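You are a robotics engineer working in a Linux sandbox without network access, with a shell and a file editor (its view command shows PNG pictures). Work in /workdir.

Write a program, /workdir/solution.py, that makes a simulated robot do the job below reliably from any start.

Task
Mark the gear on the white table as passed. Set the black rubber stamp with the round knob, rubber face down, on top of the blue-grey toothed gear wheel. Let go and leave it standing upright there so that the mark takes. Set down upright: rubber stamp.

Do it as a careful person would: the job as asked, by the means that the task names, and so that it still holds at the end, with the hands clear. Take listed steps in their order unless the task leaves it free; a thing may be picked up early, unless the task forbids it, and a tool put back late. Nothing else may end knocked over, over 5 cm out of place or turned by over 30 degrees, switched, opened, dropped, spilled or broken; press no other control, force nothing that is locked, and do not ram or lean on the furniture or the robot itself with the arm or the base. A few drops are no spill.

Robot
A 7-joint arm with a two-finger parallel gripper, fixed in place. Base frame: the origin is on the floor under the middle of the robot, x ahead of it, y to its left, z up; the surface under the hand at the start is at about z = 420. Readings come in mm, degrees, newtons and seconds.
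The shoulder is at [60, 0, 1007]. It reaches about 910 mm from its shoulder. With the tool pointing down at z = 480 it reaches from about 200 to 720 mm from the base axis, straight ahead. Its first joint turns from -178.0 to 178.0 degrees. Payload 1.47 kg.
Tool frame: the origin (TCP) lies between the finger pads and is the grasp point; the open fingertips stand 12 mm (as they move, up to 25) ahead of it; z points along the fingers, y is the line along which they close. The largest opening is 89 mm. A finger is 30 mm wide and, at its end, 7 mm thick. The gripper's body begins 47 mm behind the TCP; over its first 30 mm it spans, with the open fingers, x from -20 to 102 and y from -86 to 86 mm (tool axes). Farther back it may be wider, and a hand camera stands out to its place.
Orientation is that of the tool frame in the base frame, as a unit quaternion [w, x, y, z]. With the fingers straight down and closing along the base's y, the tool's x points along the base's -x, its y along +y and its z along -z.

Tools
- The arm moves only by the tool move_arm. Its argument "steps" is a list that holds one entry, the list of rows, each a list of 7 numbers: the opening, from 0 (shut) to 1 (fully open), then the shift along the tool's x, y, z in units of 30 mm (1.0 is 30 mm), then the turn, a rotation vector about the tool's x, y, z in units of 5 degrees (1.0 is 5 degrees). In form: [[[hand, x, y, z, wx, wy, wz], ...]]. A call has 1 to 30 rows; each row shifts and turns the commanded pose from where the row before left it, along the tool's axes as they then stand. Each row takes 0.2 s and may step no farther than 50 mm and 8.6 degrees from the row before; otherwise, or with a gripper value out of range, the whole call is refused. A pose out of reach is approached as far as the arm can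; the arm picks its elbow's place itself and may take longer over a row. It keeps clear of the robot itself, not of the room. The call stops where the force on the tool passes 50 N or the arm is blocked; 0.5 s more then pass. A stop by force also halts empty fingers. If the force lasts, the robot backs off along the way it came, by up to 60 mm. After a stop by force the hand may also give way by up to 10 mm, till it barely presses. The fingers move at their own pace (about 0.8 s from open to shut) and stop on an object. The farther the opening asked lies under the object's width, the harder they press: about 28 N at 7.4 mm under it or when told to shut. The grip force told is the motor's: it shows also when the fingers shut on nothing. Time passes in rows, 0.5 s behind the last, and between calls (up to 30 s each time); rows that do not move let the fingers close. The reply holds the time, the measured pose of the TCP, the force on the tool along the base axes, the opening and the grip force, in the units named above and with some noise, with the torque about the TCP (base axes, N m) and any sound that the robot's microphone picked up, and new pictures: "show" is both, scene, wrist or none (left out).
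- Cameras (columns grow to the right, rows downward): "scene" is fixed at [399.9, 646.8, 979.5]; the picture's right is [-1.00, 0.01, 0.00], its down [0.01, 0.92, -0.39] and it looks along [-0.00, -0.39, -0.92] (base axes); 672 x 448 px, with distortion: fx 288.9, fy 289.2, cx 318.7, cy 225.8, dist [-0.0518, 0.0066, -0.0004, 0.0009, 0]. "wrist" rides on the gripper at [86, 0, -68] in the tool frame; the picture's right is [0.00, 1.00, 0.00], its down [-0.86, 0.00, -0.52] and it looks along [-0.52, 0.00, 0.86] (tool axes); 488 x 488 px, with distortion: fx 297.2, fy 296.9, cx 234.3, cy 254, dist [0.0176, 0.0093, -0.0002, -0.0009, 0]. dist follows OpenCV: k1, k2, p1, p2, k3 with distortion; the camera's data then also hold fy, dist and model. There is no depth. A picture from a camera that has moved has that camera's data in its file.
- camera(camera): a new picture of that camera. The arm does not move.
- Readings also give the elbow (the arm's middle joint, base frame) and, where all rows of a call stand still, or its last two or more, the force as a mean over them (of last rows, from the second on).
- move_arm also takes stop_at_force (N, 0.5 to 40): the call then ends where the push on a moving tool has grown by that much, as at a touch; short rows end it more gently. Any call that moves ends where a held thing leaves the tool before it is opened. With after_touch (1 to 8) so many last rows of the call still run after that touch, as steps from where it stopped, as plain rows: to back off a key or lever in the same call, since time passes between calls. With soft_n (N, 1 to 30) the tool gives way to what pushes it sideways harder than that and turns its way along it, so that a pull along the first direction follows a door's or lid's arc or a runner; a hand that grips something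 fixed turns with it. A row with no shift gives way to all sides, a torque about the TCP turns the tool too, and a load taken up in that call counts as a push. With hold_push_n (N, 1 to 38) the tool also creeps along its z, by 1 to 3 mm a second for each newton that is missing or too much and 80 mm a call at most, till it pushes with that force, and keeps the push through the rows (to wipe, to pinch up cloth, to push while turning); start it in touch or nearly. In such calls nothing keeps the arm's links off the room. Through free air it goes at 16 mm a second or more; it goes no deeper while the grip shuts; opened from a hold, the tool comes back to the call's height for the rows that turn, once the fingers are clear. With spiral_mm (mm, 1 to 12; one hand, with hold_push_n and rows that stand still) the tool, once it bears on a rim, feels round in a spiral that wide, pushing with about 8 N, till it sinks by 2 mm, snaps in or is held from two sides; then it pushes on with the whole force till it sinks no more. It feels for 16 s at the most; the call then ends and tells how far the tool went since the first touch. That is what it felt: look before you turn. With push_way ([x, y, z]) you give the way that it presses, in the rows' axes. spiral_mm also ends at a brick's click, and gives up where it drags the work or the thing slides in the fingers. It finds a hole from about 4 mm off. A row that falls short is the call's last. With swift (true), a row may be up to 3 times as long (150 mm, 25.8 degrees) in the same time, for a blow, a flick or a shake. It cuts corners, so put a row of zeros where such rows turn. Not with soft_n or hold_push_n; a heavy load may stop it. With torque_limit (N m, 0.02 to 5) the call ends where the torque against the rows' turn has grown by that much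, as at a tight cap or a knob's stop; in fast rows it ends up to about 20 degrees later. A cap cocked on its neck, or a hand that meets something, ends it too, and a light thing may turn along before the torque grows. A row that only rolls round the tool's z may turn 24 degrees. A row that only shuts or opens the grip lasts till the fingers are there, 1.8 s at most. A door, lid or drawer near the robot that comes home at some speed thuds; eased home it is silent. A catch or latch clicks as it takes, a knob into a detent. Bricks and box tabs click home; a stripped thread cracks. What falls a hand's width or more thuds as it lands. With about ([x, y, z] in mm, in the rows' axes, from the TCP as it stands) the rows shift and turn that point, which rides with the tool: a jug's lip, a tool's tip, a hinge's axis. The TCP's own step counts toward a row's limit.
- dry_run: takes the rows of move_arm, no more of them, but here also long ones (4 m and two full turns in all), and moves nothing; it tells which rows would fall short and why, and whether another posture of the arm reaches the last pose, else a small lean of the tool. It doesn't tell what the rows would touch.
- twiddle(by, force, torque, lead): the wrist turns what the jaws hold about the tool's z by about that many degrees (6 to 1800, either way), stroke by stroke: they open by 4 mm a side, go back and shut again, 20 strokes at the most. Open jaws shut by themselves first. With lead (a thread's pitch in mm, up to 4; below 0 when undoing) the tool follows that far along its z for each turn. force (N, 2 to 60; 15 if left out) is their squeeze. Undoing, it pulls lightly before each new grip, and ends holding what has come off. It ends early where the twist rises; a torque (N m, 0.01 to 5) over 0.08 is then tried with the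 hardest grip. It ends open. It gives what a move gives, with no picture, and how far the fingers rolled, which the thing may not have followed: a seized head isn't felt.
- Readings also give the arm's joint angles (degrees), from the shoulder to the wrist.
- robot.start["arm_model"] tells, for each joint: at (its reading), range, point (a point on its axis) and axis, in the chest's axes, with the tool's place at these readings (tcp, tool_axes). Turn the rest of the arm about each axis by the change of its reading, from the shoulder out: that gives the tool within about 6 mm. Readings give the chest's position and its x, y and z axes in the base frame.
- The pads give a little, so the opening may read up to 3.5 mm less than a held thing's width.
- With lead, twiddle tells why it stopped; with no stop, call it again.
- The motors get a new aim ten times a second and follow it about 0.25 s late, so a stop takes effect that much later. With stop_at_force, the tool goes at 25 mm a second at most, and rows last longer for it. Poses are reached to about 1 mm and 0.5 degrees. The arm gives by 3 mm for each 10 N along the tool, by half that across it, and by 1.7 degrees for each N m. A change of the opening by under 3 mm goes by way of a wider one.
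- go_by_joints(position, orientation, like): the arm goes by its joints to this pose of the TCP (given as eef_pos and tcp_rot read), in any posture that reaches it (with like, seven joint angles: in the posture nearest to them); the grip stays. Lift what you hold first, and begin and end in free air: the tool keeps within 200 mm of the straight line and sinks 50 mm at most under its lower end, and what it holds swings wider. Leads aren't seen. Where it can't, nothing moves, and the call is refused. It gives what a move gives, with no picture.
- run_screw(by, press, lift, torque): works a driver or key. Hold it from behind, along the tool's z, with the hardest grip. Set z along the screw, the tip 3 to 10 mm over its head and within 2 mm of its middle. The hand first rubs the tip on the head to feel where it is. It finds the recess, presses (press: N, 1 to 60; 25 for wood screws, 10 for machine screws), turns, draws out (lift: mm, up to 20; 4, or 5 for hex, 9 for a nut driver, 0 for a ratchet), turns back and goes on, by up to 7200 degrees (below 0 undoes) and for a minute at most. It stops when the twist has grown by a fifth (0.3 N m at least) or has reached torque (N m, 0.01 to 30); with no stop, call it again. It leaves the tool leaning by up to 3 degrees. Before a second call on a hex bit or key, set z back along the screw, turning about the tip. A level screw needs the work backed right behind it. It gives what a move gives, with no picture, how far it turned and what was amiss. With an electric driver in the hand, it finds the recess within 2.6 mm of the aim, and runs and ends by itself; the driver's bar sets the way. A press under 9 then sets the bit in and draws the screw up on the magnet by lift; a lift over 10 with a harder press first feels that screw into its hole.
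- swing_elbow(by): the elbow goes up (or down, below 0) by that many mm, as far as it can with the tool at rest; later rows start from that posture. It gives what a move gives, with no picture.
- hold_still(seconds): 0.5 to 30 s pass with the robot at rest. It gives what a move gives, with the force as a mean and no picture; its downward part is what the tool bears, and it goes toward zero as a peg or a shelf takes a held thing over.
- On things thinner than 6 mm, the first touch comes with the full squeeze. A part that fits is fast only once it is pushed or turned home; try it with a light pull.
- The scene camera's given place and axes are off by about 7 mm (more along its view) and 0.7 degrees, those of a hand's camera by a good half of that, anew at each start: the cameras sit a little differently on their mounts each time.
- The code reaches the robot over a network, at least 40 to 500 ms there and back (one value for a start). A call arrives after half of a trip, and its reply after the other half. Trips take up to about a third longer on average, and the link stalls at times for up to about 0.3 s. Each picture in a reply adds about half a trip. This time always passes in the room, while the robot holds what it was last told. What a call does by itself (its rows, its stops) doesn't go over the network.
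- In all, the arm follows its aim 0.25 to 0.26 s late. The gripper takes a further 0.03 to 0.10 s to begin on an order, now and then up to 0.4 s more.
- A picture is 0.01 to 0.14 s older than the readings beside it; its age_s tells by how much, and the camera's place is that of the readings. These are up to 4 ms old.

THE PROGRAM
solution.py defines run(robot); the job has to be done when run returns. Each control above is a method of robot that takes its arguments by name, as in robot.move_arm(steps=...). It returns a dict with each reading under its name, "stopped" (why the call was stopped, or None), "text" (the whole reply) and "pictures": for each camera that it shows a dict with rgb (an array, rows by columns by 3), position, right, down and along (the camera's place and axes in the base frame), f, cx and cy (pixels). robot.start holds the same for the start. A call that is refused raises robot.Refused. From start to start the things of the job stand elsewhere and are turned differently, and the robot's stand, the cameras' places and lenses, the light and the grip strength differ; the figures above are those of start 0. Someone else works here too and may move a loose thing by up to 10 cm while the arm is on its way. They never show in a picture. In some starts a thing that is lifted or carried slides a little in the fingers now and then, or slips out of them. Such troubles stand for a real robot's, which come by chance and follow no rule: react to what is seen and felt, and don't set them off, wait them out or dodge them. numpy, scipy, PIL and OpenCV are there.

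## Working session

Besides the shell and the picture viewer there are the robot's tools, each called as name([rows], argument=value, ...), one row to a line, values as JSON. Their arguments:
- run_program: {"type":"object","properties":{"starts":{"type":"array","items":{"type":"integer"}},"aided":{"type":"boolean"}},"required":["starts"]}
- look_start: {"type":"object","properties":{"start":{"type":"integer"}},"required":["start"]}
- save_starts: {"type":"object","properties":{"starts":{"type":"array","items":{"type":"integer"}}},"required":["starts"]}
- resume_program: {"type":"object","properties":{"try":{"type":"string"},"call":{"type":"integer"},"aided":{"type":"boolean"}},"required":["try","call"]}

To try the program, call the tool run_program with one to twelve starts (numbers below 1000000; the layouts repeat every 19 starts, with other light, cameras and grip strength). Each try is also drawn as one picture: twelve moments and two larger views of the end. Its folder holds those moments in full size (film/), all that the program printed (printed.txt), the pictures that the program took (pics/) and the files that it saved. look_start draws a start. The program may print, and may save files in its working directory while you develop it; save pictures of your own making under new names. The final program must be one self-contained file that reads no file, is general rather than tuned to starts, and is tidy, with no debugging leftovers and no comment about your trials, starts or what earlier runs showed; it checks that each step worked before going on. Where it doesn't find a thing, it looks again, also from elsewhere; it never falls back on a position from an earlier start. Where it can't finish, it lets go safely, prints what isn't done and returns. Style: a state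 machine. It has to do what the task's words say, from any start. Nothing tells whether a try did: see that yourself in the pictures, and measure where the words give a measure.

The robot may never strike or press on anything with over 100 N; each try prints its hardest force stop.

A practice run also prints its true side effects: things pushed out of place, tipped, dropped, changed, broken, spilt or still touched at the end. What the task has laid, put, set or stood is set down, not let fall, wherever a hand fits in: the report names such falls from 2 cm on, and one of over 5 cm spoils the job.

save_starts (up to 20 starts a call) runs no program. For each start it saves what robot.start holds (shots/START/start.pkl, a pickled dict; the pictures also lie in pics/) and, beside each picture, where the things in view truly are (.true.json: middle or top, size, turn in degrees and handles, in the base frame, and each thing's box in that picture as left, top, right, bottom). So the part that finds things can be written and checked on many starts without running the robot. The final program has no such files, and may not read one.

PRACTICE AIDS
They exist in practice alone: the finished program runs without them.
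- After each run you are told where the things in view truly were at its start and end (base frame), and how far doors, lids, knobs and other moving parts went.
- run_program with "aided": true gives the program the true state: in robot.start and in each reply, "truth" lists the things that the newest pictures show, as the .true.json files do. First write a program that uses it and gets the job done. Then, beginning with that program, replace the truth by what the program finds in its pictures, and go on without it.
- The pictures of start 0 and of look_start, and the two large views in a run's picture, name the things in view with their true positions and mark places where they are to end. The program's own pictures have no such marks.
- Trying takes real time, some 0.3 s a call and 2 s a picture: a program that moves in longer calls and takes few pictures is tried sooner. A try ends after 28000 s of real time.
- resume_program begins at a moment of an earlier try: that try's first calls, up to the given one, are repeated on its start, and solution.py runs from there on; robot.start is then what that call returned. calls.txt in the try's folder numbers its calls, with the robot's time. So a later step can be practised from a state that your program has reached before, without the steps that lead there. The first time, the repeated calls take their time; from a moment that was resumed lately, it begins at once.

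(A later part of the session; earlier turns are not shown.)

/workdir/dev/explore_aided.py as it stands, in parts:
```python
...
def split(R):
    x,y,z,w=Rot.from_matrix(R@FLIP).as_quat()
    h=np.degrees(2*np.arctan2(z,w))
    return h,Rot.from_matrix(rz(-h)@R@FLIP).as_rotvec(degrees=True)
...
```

run_program(starts=[100,101,102,103,104,105,106,107,108,109,110,111])

```text
start 100: the program ran to its end; ended at 47 s after 27 calls; force stops 0; side effects: none; picture: runs/039_start100/film.png
truly, at the start (base frame, mm): rubber stamp middle [388.0, 189.0, 459.0], turned 68.0 degrees; drive gear middle [115.0, 438.0, 433.0], turned -37.0 degrees
truly, at the end (base frame, mm): rubber stamp middle [117.0, 438.0, 485.0], turned 117.0 degrees; drive gear middle [115.0, 438.0, 433.0], turned -37.0 degrees
Done: the stamp stands upright on the gear.

start 101: the program ran to its end; ended at 332 s after 204 calls; force stops 0; side effects: none; picture: runs/039_start101/film.png
truly, at the start (base frame, mm): rubber stamp middle [427.0, 71.0, 459.0], turned -129.0 degrees; drive gear middle [481.0, 484.0, 433.0], turned 79.0 degrees; ink pad middle [750.0, 169.0, 428.0], turned 45.0 degrees
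truly, at the end (base frame, mm): rubber stamp middle [479.0, 482.0, 485.0], turned 142.0 degrees; drive gear middle [481.0, 484.0, 433.0], turned 79.0 degrees
CARRY: the stamp has slipped out of the fingers
CARRY: the stamp has slipped out of the fingers
DESCEND: the stamp has moved
SET_ASIDE: the stamp has slipped out of the fingers
CARRY: the stamp has slipped out of the fingers
TIP_UP: the stamp has slipped out of the fingers
TIP_UP: the stamp has slipped out of the fingers
Done: the stamp stands upright on the gear.

start 102: the program ran to its end; ended at 44 s after 27 calls; force stops 0; side effects: none; picture: runs/039_start102/film.png
truly, at the start (base frame, mm): rubber stamp middle [274.0, 263.0, 459.0], turned 21.0 degrees; drive gear middle [173.0, 530.0, 433.0], turned -88.0 degrees; ink pad middle [595.0, 495.0, 428.0], turned 45.0 degrees
truly, at the end (base frame, mm): rubber stamp middle [174.0, 529.0, 485.0], turned 49.0 degrees; drive gear middle [173.0, 530.0, 433.0], turned -88.0 degrees
Done: the stamp stands upright on the gear.

start 103: the program ran to its end; ended at 107 s after 57 calls; force stops 0; side effects: none; picture: runs/039_start103/film.png
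truly, at the start (base frame, mm): rubber stamp middle [530.0, -26.0, 459.0], turned -49.0 degrees; drive gear middle [441.0, 321.0, 433.0], turned 87.0 degrees
truly, at the end (base frame, mm): rubber stamp middle [440.0, 322.0, 485.0], turned -11.0 degrees; drive gear middle [441.0, 321.0, 433.0], turned 87.0 degrees; ink pad middle [715.0, 275.0, 428.0], turned 45.0 degrees
LIFT: the stamp has slipped out of the fingers
CARRY: the stamp has slipped out of the fingers
Done: the stamp stands upright on the gear.

start 104: the program ran to its end; ended at 59 s after 31 calls; force stops 0; side effects: none; picture: runs/039_start104/film.png
truly, at the start (base frame, mm): rubber stamp middle [475.0, 336.0, 459.0], turned 123.0 degrees; drive gear middle [463.0, 519.0, 433.0], turned 1.0 degrees
truly, at the end (base frame, mm): rubber stamp middle [461.0, 518.0, 485.0], turned 136.0 degrees; drive gear middle [463.0, 519.0, 433.0], turned 1.0 degrees; ink pad middle [716.0, 404.0, 428.0], turned 45.0 degrees
Done: the stamp stands upright on the gear.

start 105: the program ran to its end; ended at 51 s after 28 calls; force stops 0; side effects: none; picture: runs/039_start105/film.png
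truly, at the start (base frame, mm): rubber stamp middle [375.0, -9.0, 459.0], turned -125.0 degrees; drive gear middle [565.0, 149.0, 433.0], turned 60.0 degrees
truly, at the end (base frame, mm): rubber stamp middle [565.0, 148.0, 485.0], turned -109.0 degrees; drive gear middle [565.0, 149.0, 433.0], turned 60.0 degrees; ink pad middle [700.0, 34.0, 428.0], turned 0.0 degrees
LIFT: the stamp has slipped out of the fingers
Done: the stamp stands upright on the gear.

start 106: the program ran to its end; ended at 58 s after 29 calls; force stops 0; side effects: none; picture: runs/039_start106/film.png
truly, at the start (base frame, mm): rubber stamp middle [384.0, 235.0, 459.0], turned -66.0 degrees; drive gear middle [268.0, 548.0, 433.0], turned 157.0 degrees; ink pad middle [476.0, 447.0, 428.0], turned 45.0 degrees
truly, at the end (base frame, mm): rubber stamp middle [268.0, 548.0, 485.0], turned -38.0 degrees; drive gear middle [268.0, 548.0, 433.0], turned 157.0 degrees; ink pad middle [476.0, 447.0, 428.0], turned 45.0 degrees
Done: the stamp stands upright on the gear.

start 107: the program ran to its end; ended at 45 s after 26 calls; force stops 0; side effects: none; picture: runs/039_start107/film.png
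truly, at the start (base frame, mm): rubber stamp middle [549.0, 186.0, 459.0], turned -28.0 degrees; drive gear middle [373.0, 280.0, 433.0], turned -74.0 degrees; ink pad middle [613.0, 377.0, 428.0], turned 45.0 degrees
truly, at the end (base frame, mm): rubber stamp middle [374.0, 282.0, 485.0], turned -8.0 degrees; drive gear middle [373.0, 280.0, 433.0], turned -74.0 degrees; ink pad middle [613.0, 377.0, 428.0], turned 45.0 degrees
Done: the stamp stands upright on the gear.

start 108: the program ran to its end; ended at 46 s after 26 calls; force stops 0; side effects: none; picture: runs/039_start108/film.png
truly, at the start (base frame, mm): rubber stamp middle [318.0, 379.0, 459.0], turned -168.0 degrees; drive gear middle [297.0, 604.0, 433.0], turned 40.0 degrees
truly, at the end (base frame, mm): rubber stamp middle [295.0, 606.0, 485.0], turned -154.0 degrees; drive gear middle [297.0, 604.0, 433.0], turned 40.0 degrees; ink pad middle [623.0, 523.0, 428.0], turned 45.0 degrees
Done: the stamp stands upright on the gear.

start 109: the program ran to its end; ended at 51 s after 28 calls; force stops 0; side effects: none; picture: runs/039_start109/film.png
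truly, at the start (base frame, mm): rubber stamp middle [689.0, 225.0, 459.0], turned -112.0 degrees; drive gear middle [342.0, 445.0, 433.0], turned -10.0 degrees
truly, at the end (base frame, mm): rubber stamp middle [341.0, 444.0, 485.0], turned -78.0 degrees; drive gear middle [342.0, 445.0, 433.0], turned -10.0 degrees; ink pad middle [639.0, 422.0, 428.0], turned 45.0 degrees
Done: the stamp stands upright on the gear.

start 110: the program ran to its end; ended at 49 s after 29 calls; force stops 0; side effects: none; picture: runs/039_start110/film.png
truly, at the start (base frame, mm): rubber stamp middle [491.0, 278.0, 459.0], turned -155.0 degrees; drive gear middle [219.0, 578.0, 433.0], turned -80.0 degrees; ink pad middle [545.0, 375.0, 428.0], turned 45.0 degrees
truly, at the end (base frame, mm): rubber stamp middle [220.0, 581.0, 485.0], turned -115.0 degrees; drive gear middle [219.0, 578.0, 433.0], turned -80.0 degrees
Done: the stamp stands upright on the gear.

start 111: the program ran to its end; ended at 59 s after 29 calls; force stops 0; side effects: none; picture: runs/039_start111/film.png
truly, at the start (base frame, mm): rubber stamp middle [713.0, 154.0, 459.0], turned -75.0 degrees; drive gear middle [284.0, 366.0, 433.0], turned -87.0 degrees
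truly, at the end (base frame, mm): rubber stamp middle [283.0, 365.0, 485.0], turned -32.0 degrees; drive gear middle [284.0, 366.0, 433.0], turned -87.0 degrees
Done: the stamp stands upright on the gear.
```

View /workdir/runs/039_start101/film.png

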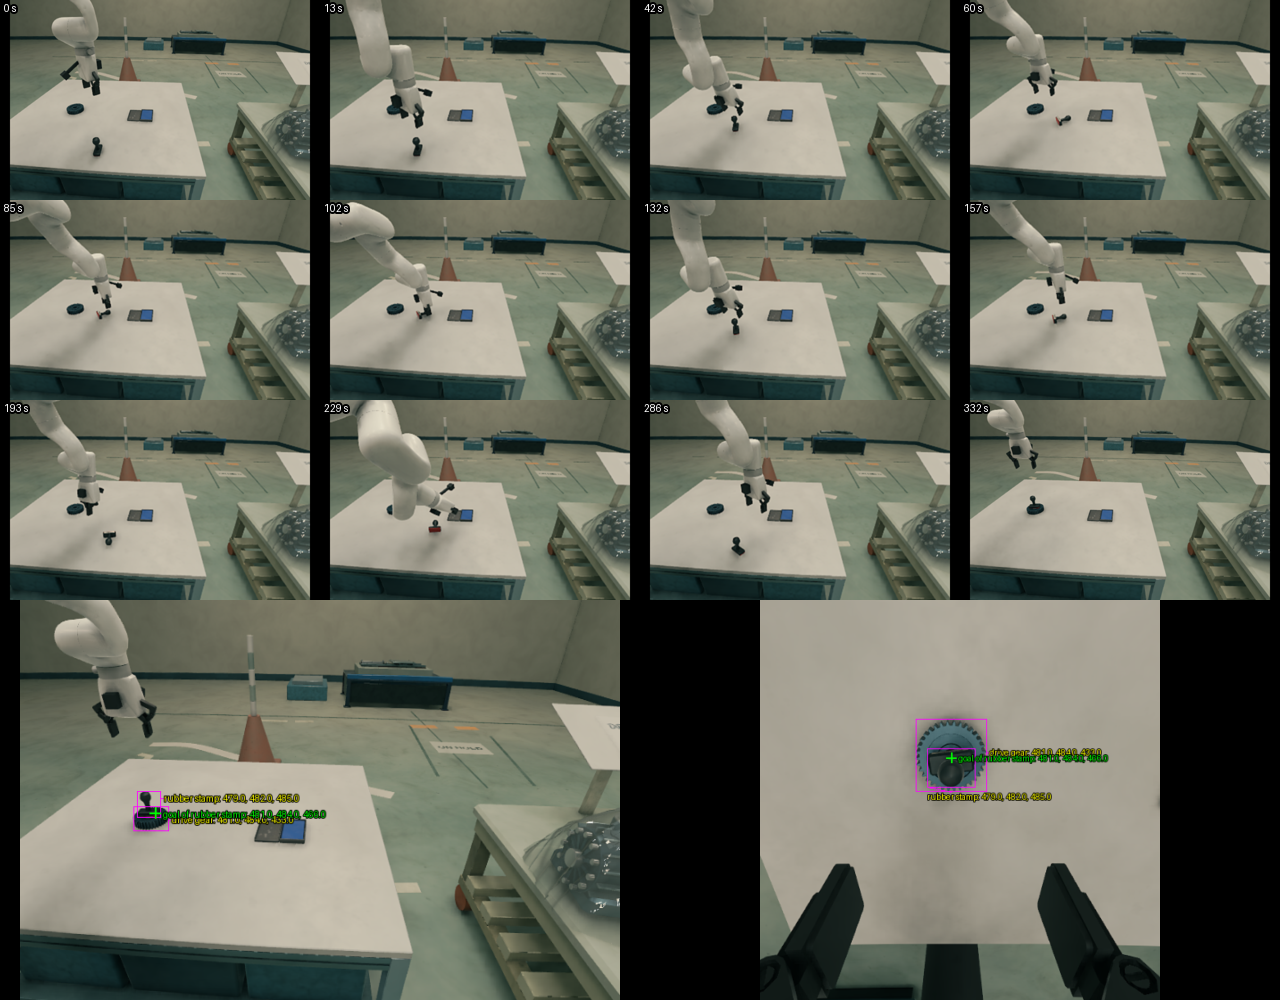

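```bash
cd /workdir && ls runs/039_start101 runs/039_start101/film | head -30; cat > dev/ends.py <<'EOF'
import sys,glob,cv2,numpy as np
ims=[]
for d in sorted(sum([glob.glob(f'/workdir/runs/{a}_*') for a in sys.argv[1:]],[])):
    p=sorted(glob.glob(d+'/pics/*wrist.png'))[-1]; im=cv2.resize(cv2.imread(p),(330,330))
    cv2.putText(im,d.split('start')[1],(5,22),0,.8,(0,0,255),2); ims.append(im)
while len(ims)%6: ims.append(ims[0]*0)
cv2.imwrite('/workdir/dev/ends.png',np.vstack([np.hstack(ims[k:k+6]) for k in range(0,len(ims),6)]))
EOF
python dev/ends.py 039
```

```text
runs/039_start101:
calls.txt
film
film.png
pics
printed.txt
solution.py

runs/039_start101/film:
00_0s.png
01_13s.png
02_42s.png
03_60s.png
04_85s.png
05_102s.png
06_132s.png
07_157s.png
08_193s.png
09_229s.png
10_286s.png
11_332s.png
```

View /workdir/dev/ends.png

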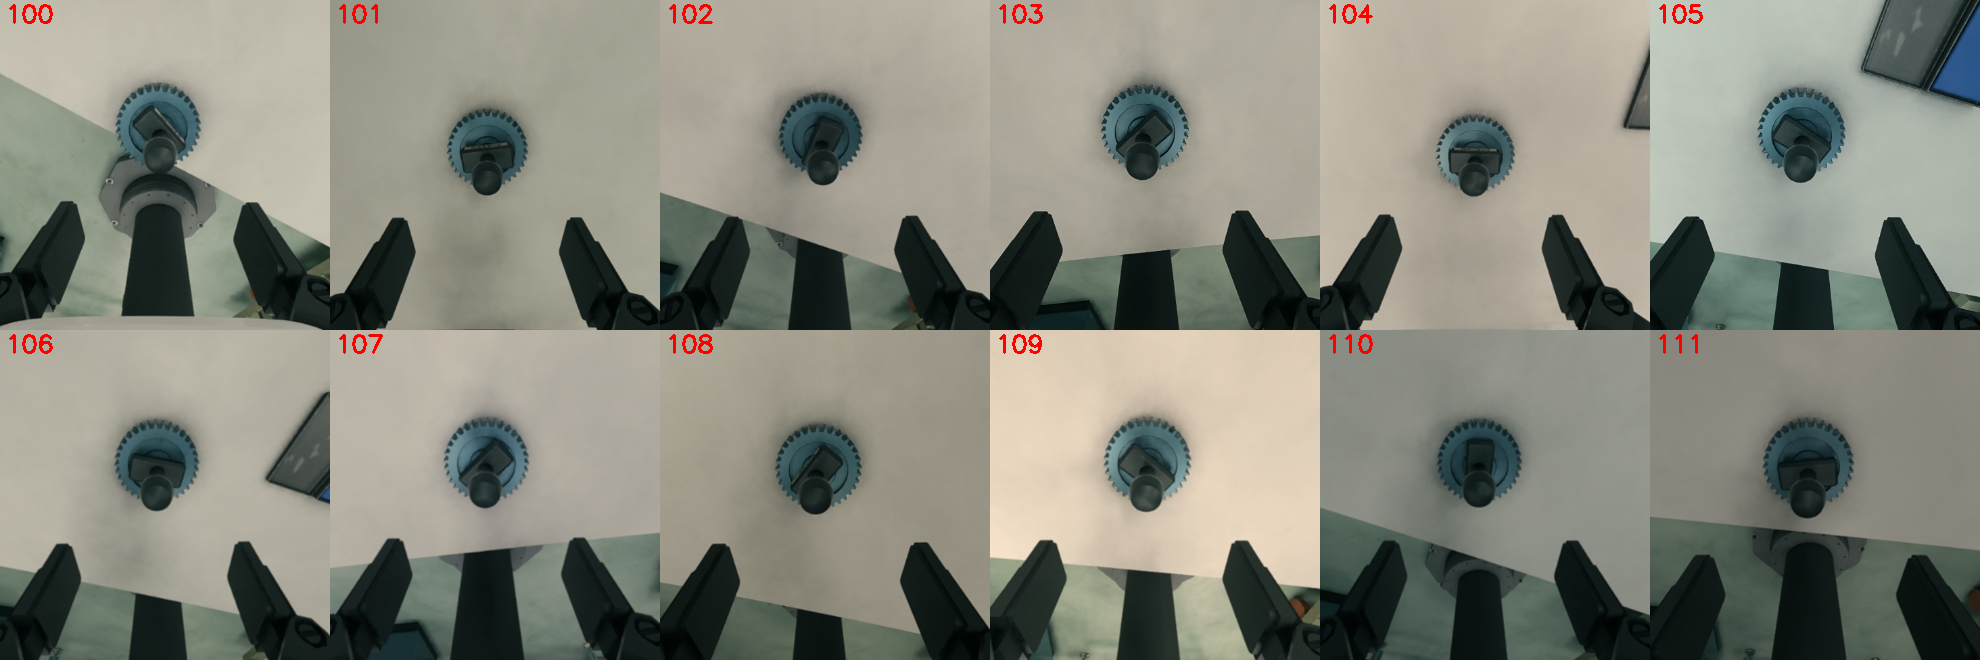

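run_program(starts=[112,113,114,115,116,117,118,119,120,121,122,123])

```text
start 112: the program ran to its end; ended at 67 s after 30 calls; force stops 0; side effects: none; picture: runs/040_start112/film.png
truly, at the start (base frame, mm): rubber stamp middle [634.0, -24.0, 459.0], turned -112.0 degrees; drive gear middle [392.0, 554.0, 433.0], turned 118.0 degrees
truly, at the end (base frame, mm): rubber stamp middle [391.0, 555.0, 485.0], turned -50.0 degrees; drive gear middle [392.0, 554.0, 433.0], turned 118.0 degrees
Done: the stamp stands upright on the gear.

start 113: the program ran to its end; ended at 51 s after 27 calls; force stops 0; side effects: none; picture: runs/040_start113/film.png
truly, at the start (base frame, mm): rubber stamp middle [288.0, 371.0, 459.0], turned -53.0 degrees; drive gear middle [103.0, 522.0, 433.0], turned -25.0 degrees; ink pad middle [492.0, 498.0, 428.0], turned 45.0 degrees
truly, at the end (base frame, mm): rubber stamp middle [105.0, 522.0, 485.0], turned -26.0 degrees; drive gear middle [103.0, 522.0, 433.0], turned -25.0 degrees
Done: the stamp stands upright on the gear.

start 114: the program ran to its end; ended at 63 s after 28 calls; force stops 0; side effects: none; picture: runs/040_start114/film.png
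truly, at the start (base frame, mm): rubber stamp middle [570.0, 151.0, 459.0], turned 155.0 degrees; drive gear middle [204.0, 651.0, 433.0], turned 159.0 degrees
truly, at the end (base frame, mm): rubber stamp middle [204.0, 650.0, 485.0], turned -148.0 degrees; drive gear middle [204.0, 651.0, 433.0], turned 159.0 degrees
Done: the stamp stands upright on the gear.

start 115: the program ran to its end; ended at 49 s after 27 calls; force stops 0; side effects: none; picture: runs/040_start115/film.png
truly, at the start (base frame, mm): rubber stamp middle [417.0, -141.0, 459.0], turned 66.0 degrees; drive gear middle [674.0, 17.0, 433.0], turned 13.0 degrees; ink pad middle [550.0, -184.0, 428.0], turned 0.0 degrees
truly, at the end (base frame, mm): rubber stamp middle [672.0, 17.0, 485.0], turned 86.0 degrees; drive gear middle [674.0, 17.0, 433.0], turned 13.0 degrees; ink pad middle [550.0, -184.0, 428.0], turned 0.0 degrees
Done: the stamp stands upright on the gear.

start 116: the program ran to its end; ended at 88 s after 44 calls; force stops 0; side effects: none; picture: runs/040_start116/film.png
truly, at the start (base frame, mm): rubber stamp middle [506.0, 295.0, 459.0], turned 74.0 degrees; drive gear middle [148.0, 514.0, 433.0], turned -15.0 degrees
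truly, at the end (base frame, mm): rubber stamp middle [146.0, 514.0, 485.0], turned 112.0 degrees; drive gear middle [148.0, 514.0, 433.0], turned -15.0 degrees
CARRY: the stamp has slipped out of the fingers
LIFT: the stamp has slipped out of the fingers
Done: the stamp stands upright on the gear.

start 117: the program ran to its end; ended at 41 s after 26 calls; force stops 0; side effects: none; picture: runs/040_start117/film.png
truly, at the start (base frame, mm): rubber stamp middle [433.0, 594.0, 459.0], turned 33.0 degrees; drive gear middle [266.0, 496.0, 433.0], turned 85.0 degrees; ink pad middle [550.0, 510.0, 428.0], turned 45.0 degrees
truly, at the end (base frame, mm): rubber stamp middle [267.0, 496.0, 485.0], turned 41.0 degrees; drive gear middle [266.0, 496.0, 433.0], turned 85.0 degrees; ink pad middle [550.0, 510.0, 428.0], turned 45.0 degrees
Done: the stamp stands upright on the gear.

start 118: the program ran to its end; ended at 43 s after 29 calls; force stops 0; side effects: none; picture: runs/040_start118/film.png
truly, at the start (base frame, mm): rubber stamp middle [455.0, 292.0, 459.0], turned 28.0 degrees; drive gear middle [400.0, 486.0, 433.0], turned 18.0 degrees; ink pad middle [688.0, 302.0, 428.0], turned 45.0 degrees
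truly, at the end (base frame, mm): rubber stamp middle [400.0, 487.0, 485.0], turned 46.0 degrees; drive gear middle [400.0, 486.0, 433.0], turned 18.0 degrees
LIFT: the stamp has slipped out of the fingers
Done: the stamp stands upright on the gear.

start 119: the program ran to its end; ended at 53 s after 27 calls; force stops 0; side effects: none; picture: runs/040_start119/film.png
truly, at the start (base frame, mm): rubber stamp middle [387.0, 190.0, 459.0], turned 68.0 degrees; drive gear middle [115.0, 438.0, 433.0], turned -37.0 degrees; ink pad middle [550.0, 451.0, 428.0], turned 45.0 degrees
truly, at the end (base frame, mm): rubber stamp middle [114.0, 438.0, 485.0], turned 117.0 degrees; drive gear middle [115.0, 438.0, 433.0], turned -37.0 degrees
Done: the stamp stands upright on the gear.

start 120: the program ran to its end; ended at 50 s after 28 calls; force stops 0; side effects: none; picture: runs/040_start120/film.png
truly, at the start (base frame, mm): rubber stamp middle [427.0, 71.0, 459.0], turned -129.0 degrees; drive gear middle [481.0, 484.0, 433.0], turned 79.0 degrees
truly, at the end (base frame, mm): rubber stamp middle [482.0, 483.0, 485.0], turned -93.0 degrees; drive gear middle [481.0, 484.0, 433.0], turned 79.0 degrees
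Done: the stamp stands upright on the gear.

start 121: the program ran to its end; ended at 47 s after 29 calls; force stops 0; side effects: none; picture: runs/040_start121/film.png
truly, at the start (base frame, mm): rubber stamp middle [274.0, 263.0, 459.0], turned 21.0 degrees; drive gear middle [173.0, 530.0, 433.0], turned -88.0 degrees
truly, at the end (base frame, mm): rubber stamp middle [170.0, 530.0, 485.0], turned 49.0 degrees; drive gear middle [173.0, 530.0, 433.0], turned -88.0 degrees
Done: the stamp stands upright on the gear.

start 122: the program ran to its end; ended at 50 s after 27 calls; force stops 0; side effects: none; picture: runs/040_start122/film.png
truly, at the start (base frame, mm): rubber stamp middle [530.0, -26.0, 459.0], turned -49.0 degrees; drive gear middle [441.0, 321.0, 433.0], turned 87.0 degrees
truly, at the end (base frame, mm): rubber stamp middle [438.0, 321.0, 485.0], turned -10.0 degrees; drive gear middle [441.0, 321.0, 433.0], turned 87.0 degrees; ink pad middle [715.0, 275.0, 428.0], turned 45.0 degrees
Done: the stamp stands upright on the gear.

start 123: the program ran to its end; ended at 51 s after 26 calls; force stops 0; side effects: none; picture: runs/040_start123/film.png
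truly, at the start (base frame, mm): rubber stamp middle [475.0, 336.0, 459.0], turned 123.0 degrees; drive gear middle [463.0, 519.0, 433.0], turned 1.0 degrees
truly, at the end (base frame, mm): rubber stamp middle [462.0, 520.0, 485.0], turned 136.0 degrees; drive gear middle [463.0, 519.0, 433.0], turned 1.0 degrees; ink pad middle [716.0, 404.0, 428.0], turned 45.0 degrees
Done: the stamp stands upright on the gear.
```

run_program(starts=[124,125,126,127,128,129,130,131,132,133,134,135])

```text
start 124: the program ran to its end; ended at 51 s after 27 calls; force stops 0; side effects: none; picture: runs/041_start124/film.png
truly, at the start (base frame, mm): rubber stamp middle [375.0, -9.0, 459.0], turned -125.0 degrees; drive gear middle [565.0, 149.0, 433.0], turned 60.0 degrees; ink pad middle [700.0, 34.0, 428.0], turned 0.0 degrees
truly, at the end (base frame, mm): rubber stamp middle [564.0, 150.0, 485.0], turned -109.0 degrees; drive gear middle [565.0, 149.0, 433.0], turned 60.0 degrees; ink pad middle [700.0, 34.0, 428.0], turned 0.0 degrees
Done: the stamp stands upright on the gear.

start 125: the program ran to its end; ended at 153 s after 98 calls; force stops 0; side effects: none; picture: runs/041_start125/film.png
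truly, at the start (base frame, mm): rubber stamp middle [384.0, 235.0, 459.0], turned -66.0 degrees; drive gear middle [268.0, 548.0, 433.0], turned 157.0 degrees; ink pad middle [476.0, 447.0, 428.0], turned 45.0 degrees
truly, at the end (base frame, mm): rubber stamp middle [268.0, 547.0, 485.0], turned -16.0 degrees; drive gear middle [268.0, 548.0, 433.0], turned 157.0 degrees; ink pad middle [479.0, 449.0, 428.0], turned 45.0 degrees
CARRY: the stamp has slipped out of the fingers
DESCEND: stopped in row 6: the force on the tool changed by as much as was asked; the commanded pose now lies on the row's line, as far along as the tool got
CARRY: the stamp has slipped out of the fingers
Done: the stamp stands upright on the gear.

start 126: the program ran to its end; ended at 41 s after 26 calls; force stops 0; side effects: none; picture: runs/041_start126/film.png
truly, at the start (base frame, mm): rubber stamp middle [549.0, 186.0, 459.0], turned -28.0 degrees; drive gear middle [373.0, 280.0, 433.0], turned -74.0 degrees; ink pad middle [613.0, 377.0, 428.0], turned 45.0 degrees
truly, at the end (base frame, mm): rubber stamp middle [372.0, 279.0, 485.0], turned -10.0 degrees; drive gear middle [373.0, 280.0, 433.0], turned -74.0 degrees; ink pad middle [613.0, 377.0, 428.0], turned 45.0 degrees
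Done: the stamp stands upright on the gear.

start 127: the program ran to its end; ended at 56 s after 27 calls; force stops 0; side effects: none; picture: runs/041_start127/film.png
truly, at the start (base frame, mm): rubber stamp middle [318.0, 379.0, 459.0], turned -168.0 degrees; drive gear middle [297.0, 604.0, 433.0], turned 40.0 degrees
truly, at the end (base frame, mm): rubber stamp middle [297.0, 602.0, 485.0], turned -154.0 degrees; drive gear middle [297.0, 604.0, 433.0], turned 40.0 degrees
Done: the stamp stands upright on the gear.

start 128: the program ran to its end; ended at 56 s after 28 calls; force stops 0; side effects: none; picture: runs/041_start128/film.png
truly, at the start (base frame, mm): rubber stamp middle [689.0, 225.0, 459.0], turned -112.0 degrees; drive gear middle [342.0, 445.0, 433.0], turned -10.0 degrees
truly, at the end (base frame, mm): rubber stamp middle [340.0, 444.0, 485.0], turned -78.0 degrees; drive gear middle [342.0, 445.0, 433.0], turned -10.0 degrees; ink pad middle [639.0, 422.0, 428.0], turned 45.0 degrees
Done: the stamp stands upright on the gear.

start 129: the program ran to its end; ended at 54 s after 27 calls; force stops 0; side effects: none; picture: runs/041_start129/film.png
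truly, at the start (base frame, mm): rubber stamp middle [491.0, 278.0, 459.0], turned -155.0 degrees; drive gear middle [219.0, 578.0, 433.0], turned -80.0 degrees; ink pad middle [545.0, 375.0, 428.0], turned 45.0 degrees
truly, at the end (base frame, mm): rubber stamp middle [217.0, 578.0, 485.0], turned -121.0 degrees; drive gear middle [219.0, 578.0, 433.0], turned -80.0 degrees
Done: the stamp stands upright on the gear.

start 130: the program ran to its end; ended at 55 s after 28 calls; force stops 0; side effects: none; picture: runs/041_start130/film.png
truly, at the start (base frame, mm): rubber stamp middle [713.0, 154.0, 459.0], turned -75.0 degrees; drive gear middle [284.0, 366.0, 433.0], turned -87.0 degrees; ink pad middle [742.0, 319.0, 428.0], turned 45.0 degrees
truly, at the end (base frame, mm): rubber stamp middle [283.0, 365.0, 485.0], turned -35.0 degrees; drive gear middle [284.0, 366.0, 433.0], turned -87.0 degrees
Done: the stamp stands upright on the gear.

start 131: the program ran to its end; ended at 54 s after 30 calls; force stops 0; side effects: none; picture: runs/041_start131/film.png
truly, at the start (base frame, mm): rubber stamp middle [634.0, -24.0, 459.0], turned -112.0 degrees; drive gear middle [392.0, 554.0, 433.0], turned 118.0 degrees; ink pad middle [609.0, 227.0, 428.0], turned 45.0 degrees
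truly, at the end (base frame, mm): rubber stamp middle [391.0, 555.0, 485.0], turned -51.0 degrees; drive gear middle [392.0, 554.0, 433.0], turned 118.0 degrees
Done: the stamp stands upright on the gear.

start 132: the program ran to its end; ended at 62 s after 43 calls; force stops 0; side effects: none; picture: runs/041_start132/film.png
truly, at the start (base frame, mm): rubber stamp middle [289.0, 370.0, 459.0], turned -53.0 degrees; drive gear middle [103.0, 522.0, 433.0], turned -25.0 degrees; ink pad middle [492.0, 498.0, 428.0], turned 45.0 degrees
truly, at the end (base frame, mm): rubber stamp middle [103.0, 518.0, 485.0], turned -26.0 degrees; drive gear middle [103.0, 522.0, 433.0], turned -25.0 degrees
CARRY: the stamp has slipped out of the fingers
Done: the stamp stands upright on the gear.

start 133: the program ran to its end; ended at 53 s after 28 calls; force stops 0; side effects: none; picture: runs/041_start133/film.png
truly, at the start (base frame, mm): rubber stamp middle [570.0, 151.0, 459.0], turned 155.0 degrees; drive gear middle [204.0, 651.0, 433.0], turned 159.0 degrees
truly, at the end (base frame, mm): rubber stamp middle [206.0, 651.0, 485.0], turned -152.0 degrees; drive gear middle [204.0, 651.0, 433.0], turned 159.0 degrees
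Done: the stamp stands upright on the gear.

start 134: the program ran to its end; ended at 48 s after 27 calls; force stops 0; side effects: none; picture: runs/041_start134/film.png
truly, at the start (base frame, mm): rubber stamp middle [417.0, -141.0, 459.0], turned 65.0 degrees; drive gear middle [674.0, 17.0, 433.0], turned 13.0 degrees; ink pad middle [550.0, -184.0, 428.0], turned 0.0 degrees
truly, at the end (base frame, mm): rubber stamp middle [673.0, 17.0, 485.0], turned 85.0 degrees; drive gear middle [674.0, 17.0, 433.0], turned 13.0 degrees; ink pad middle [550.0, -184.0, 428.0], turned 0.0 degrees
Done: the stamp stands upright on the gear.

start 135: the program ran to its end; ended at 52 s after 27 calls; force stops 0; side effects: none; picture: runs/041_start135/film.png
truly, at the start (base frame, mm): rubber stamp middle [506.0, 295.0, 459.0], turned 74.0 degrees; drive gear middle [148.0, 514.0, 433.0], turned -15.0 degrees
truly, at the end (base frame, mm): rubber stamp middle [148.0, 514.0, 485.0], turned 118.0 degrees; drive gear middle [148.0, 514.0, 433.0], turned -15.0 degrees
Done: the stamp stands upright on the gear.
```

```bash
cd /workdir && cmp solution.py runs/041_start135/solution.py && cmp solution.py runs/039_start100/solution.py && echo same && python dev/ends.py 040 041; grep -c slipped runs/039_*/printed.txt runs/04[01]_*/printed.txt | grep -v ":0"; sed -n 12,22p runs/039_start105/calls.txt | cut -c1-160; echo; sed -n 12,24p runs/040_start118/calls.txt | cut -c1-160; grep -n "truth\|pickle\|open(" solution.py
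```

```text
same
runs/039_start101/printed.txt:6
runs/039_start103/printed.txt:2
runs/039_start105/printed.txt:1
runs/040_start116/printed.txt:2
runs/040_start118/printed.txt:1
runs/041_start125/printed.txt:2
runs/041_start132/printed.txt:1
12 24.1 s move_arm
13 25.7 s move_arm
14 26.9 s move_arm
15 27.9 s move_arm
16 28.2 s dry_run
17 32.4 s move_arm
18 33.4 s move_arm
19 36.8 s move_arm
20 38.1 s move_arm
21 39.1 s move_arm
22 41.1 s move_arm

12 19.3 s move_arm
13 21.4 s move_arm
14 22.8 s move_arm
15 23.7 s move_arm
16 24.5 s move_arm
17 24.6 s dry_run
18 27.9 s move_arm
19 28.7 s move_arm
20 31.4 s move_arm
21 32.6 s move_arm
22 33.3 s move_arm
23 35.0 s move_arm
24 36.5 s move_arm
```

View /workdir/dev/ends.png

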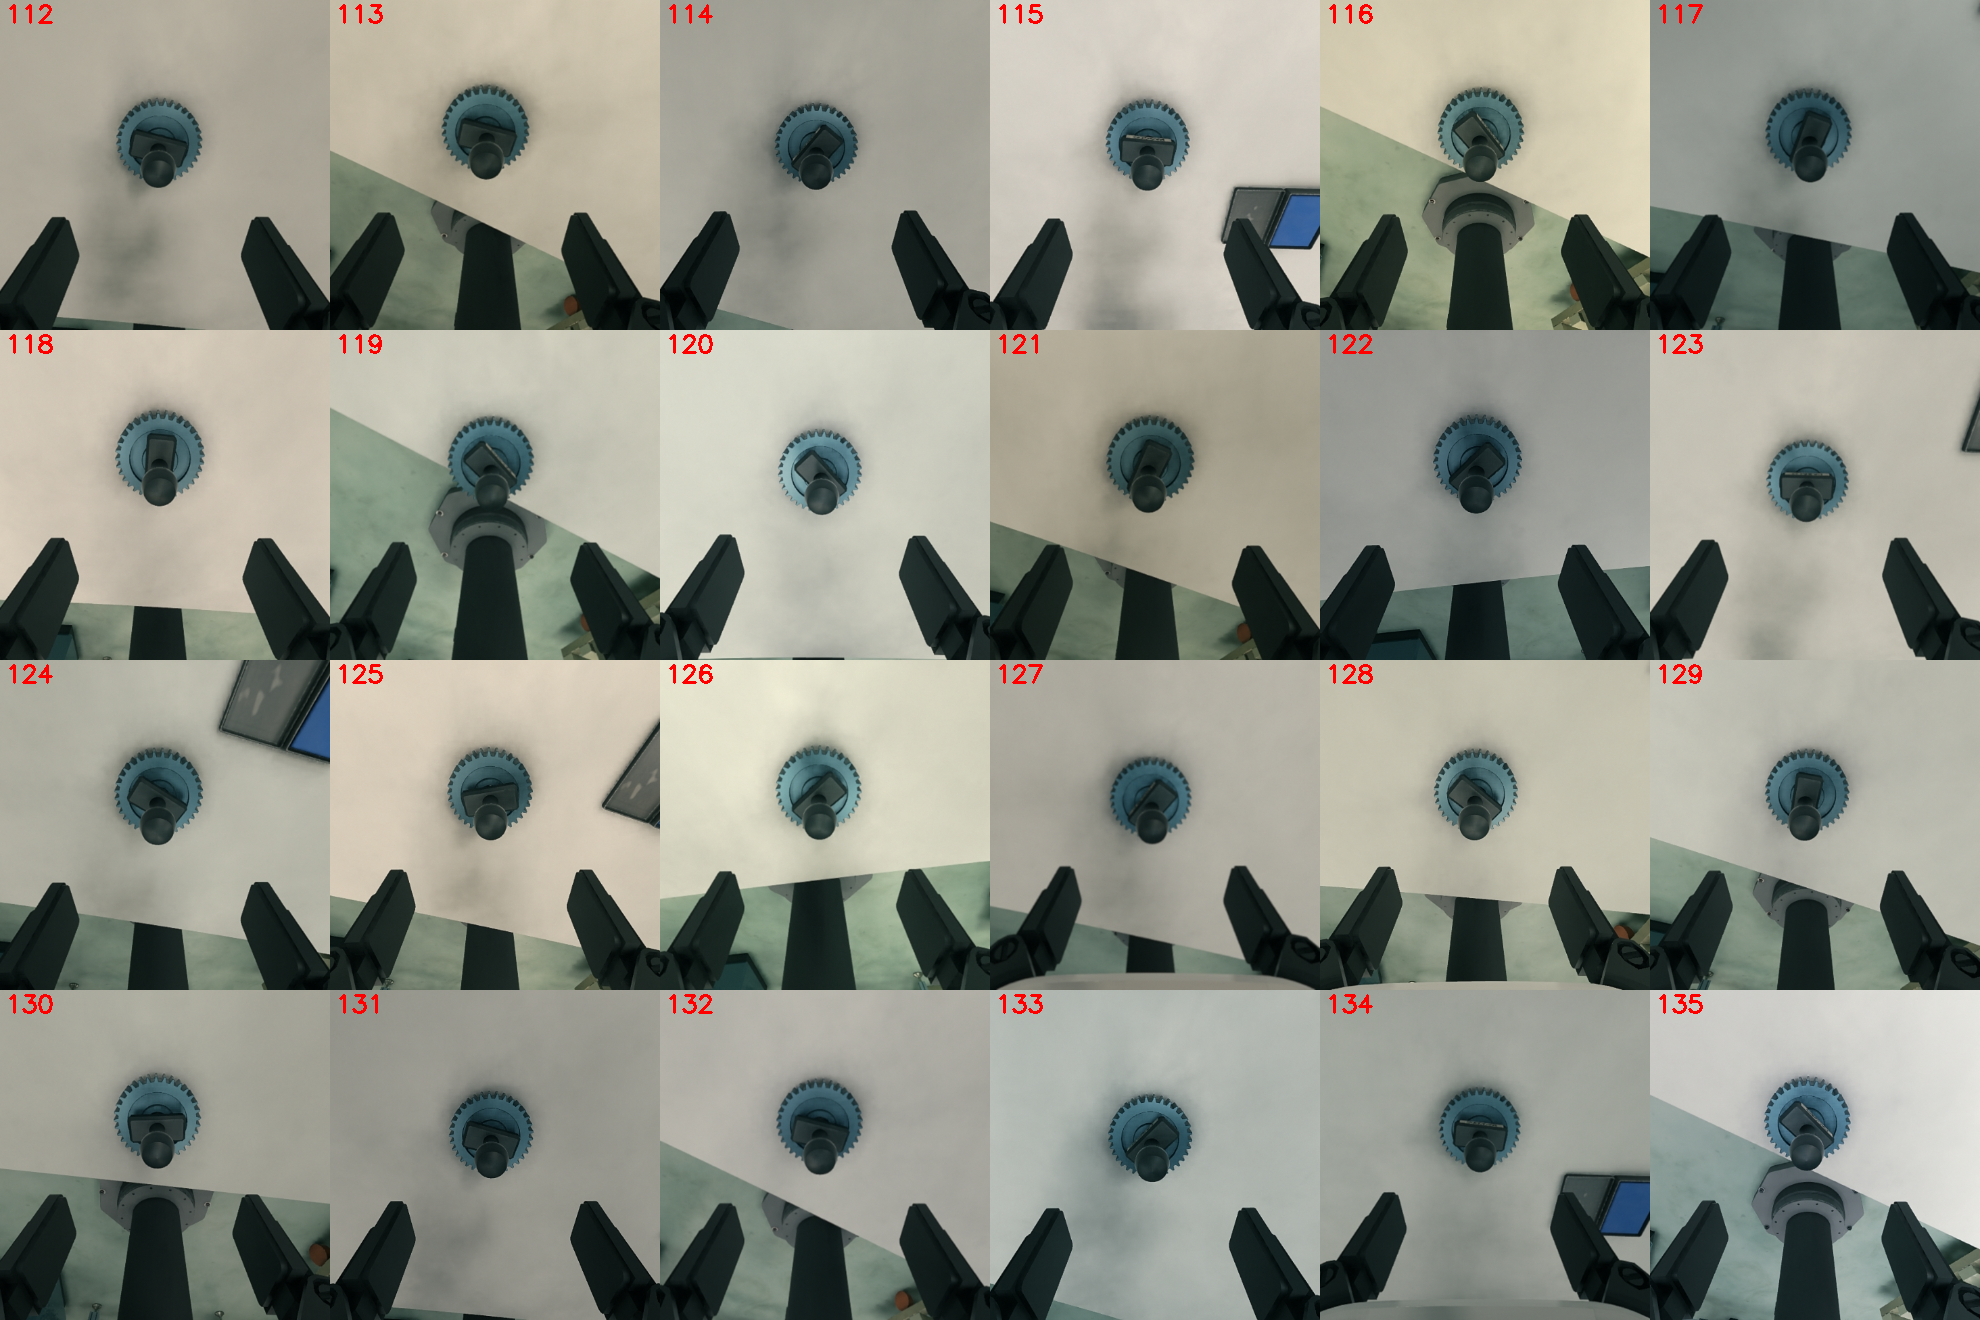

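View /workdir/runs/041_start125/film.png

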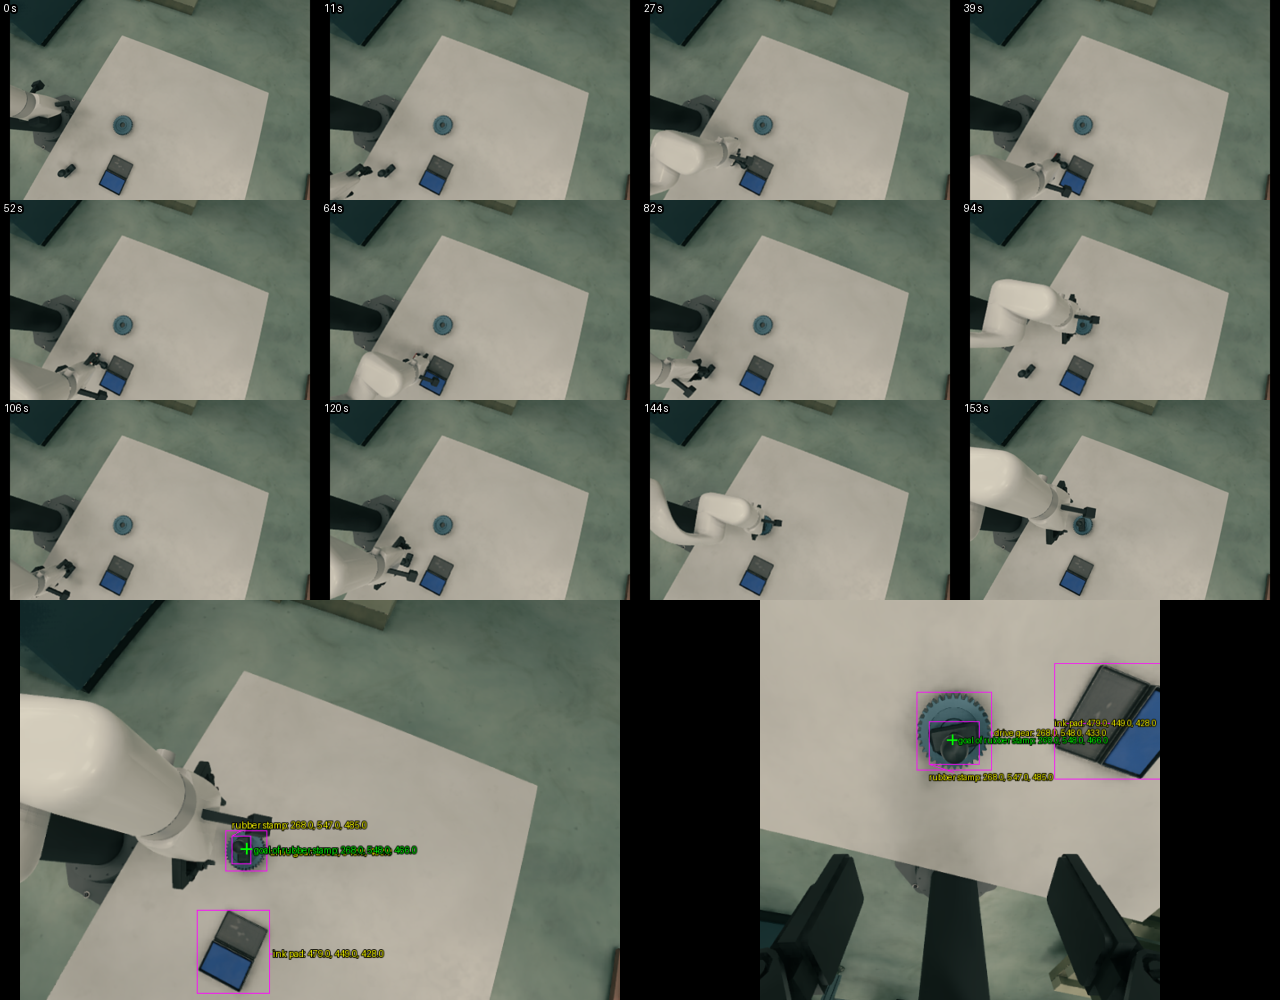

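```bash
cd /workdir && cmp solution.py dev/final_v1.py && echo "identical to tested build" && python3 -c "import ast;ast.parse(open('solution.py').read());print('parses')" && wc -l solution.py && (grep -nE "truth|open\(|pickle|imwrite|imread|\.save\(|np\.load|json" solution.py || echo "no truth or file use")
```

```text
identical to tested build
parses
1022 solution.py
no truth or file use
```

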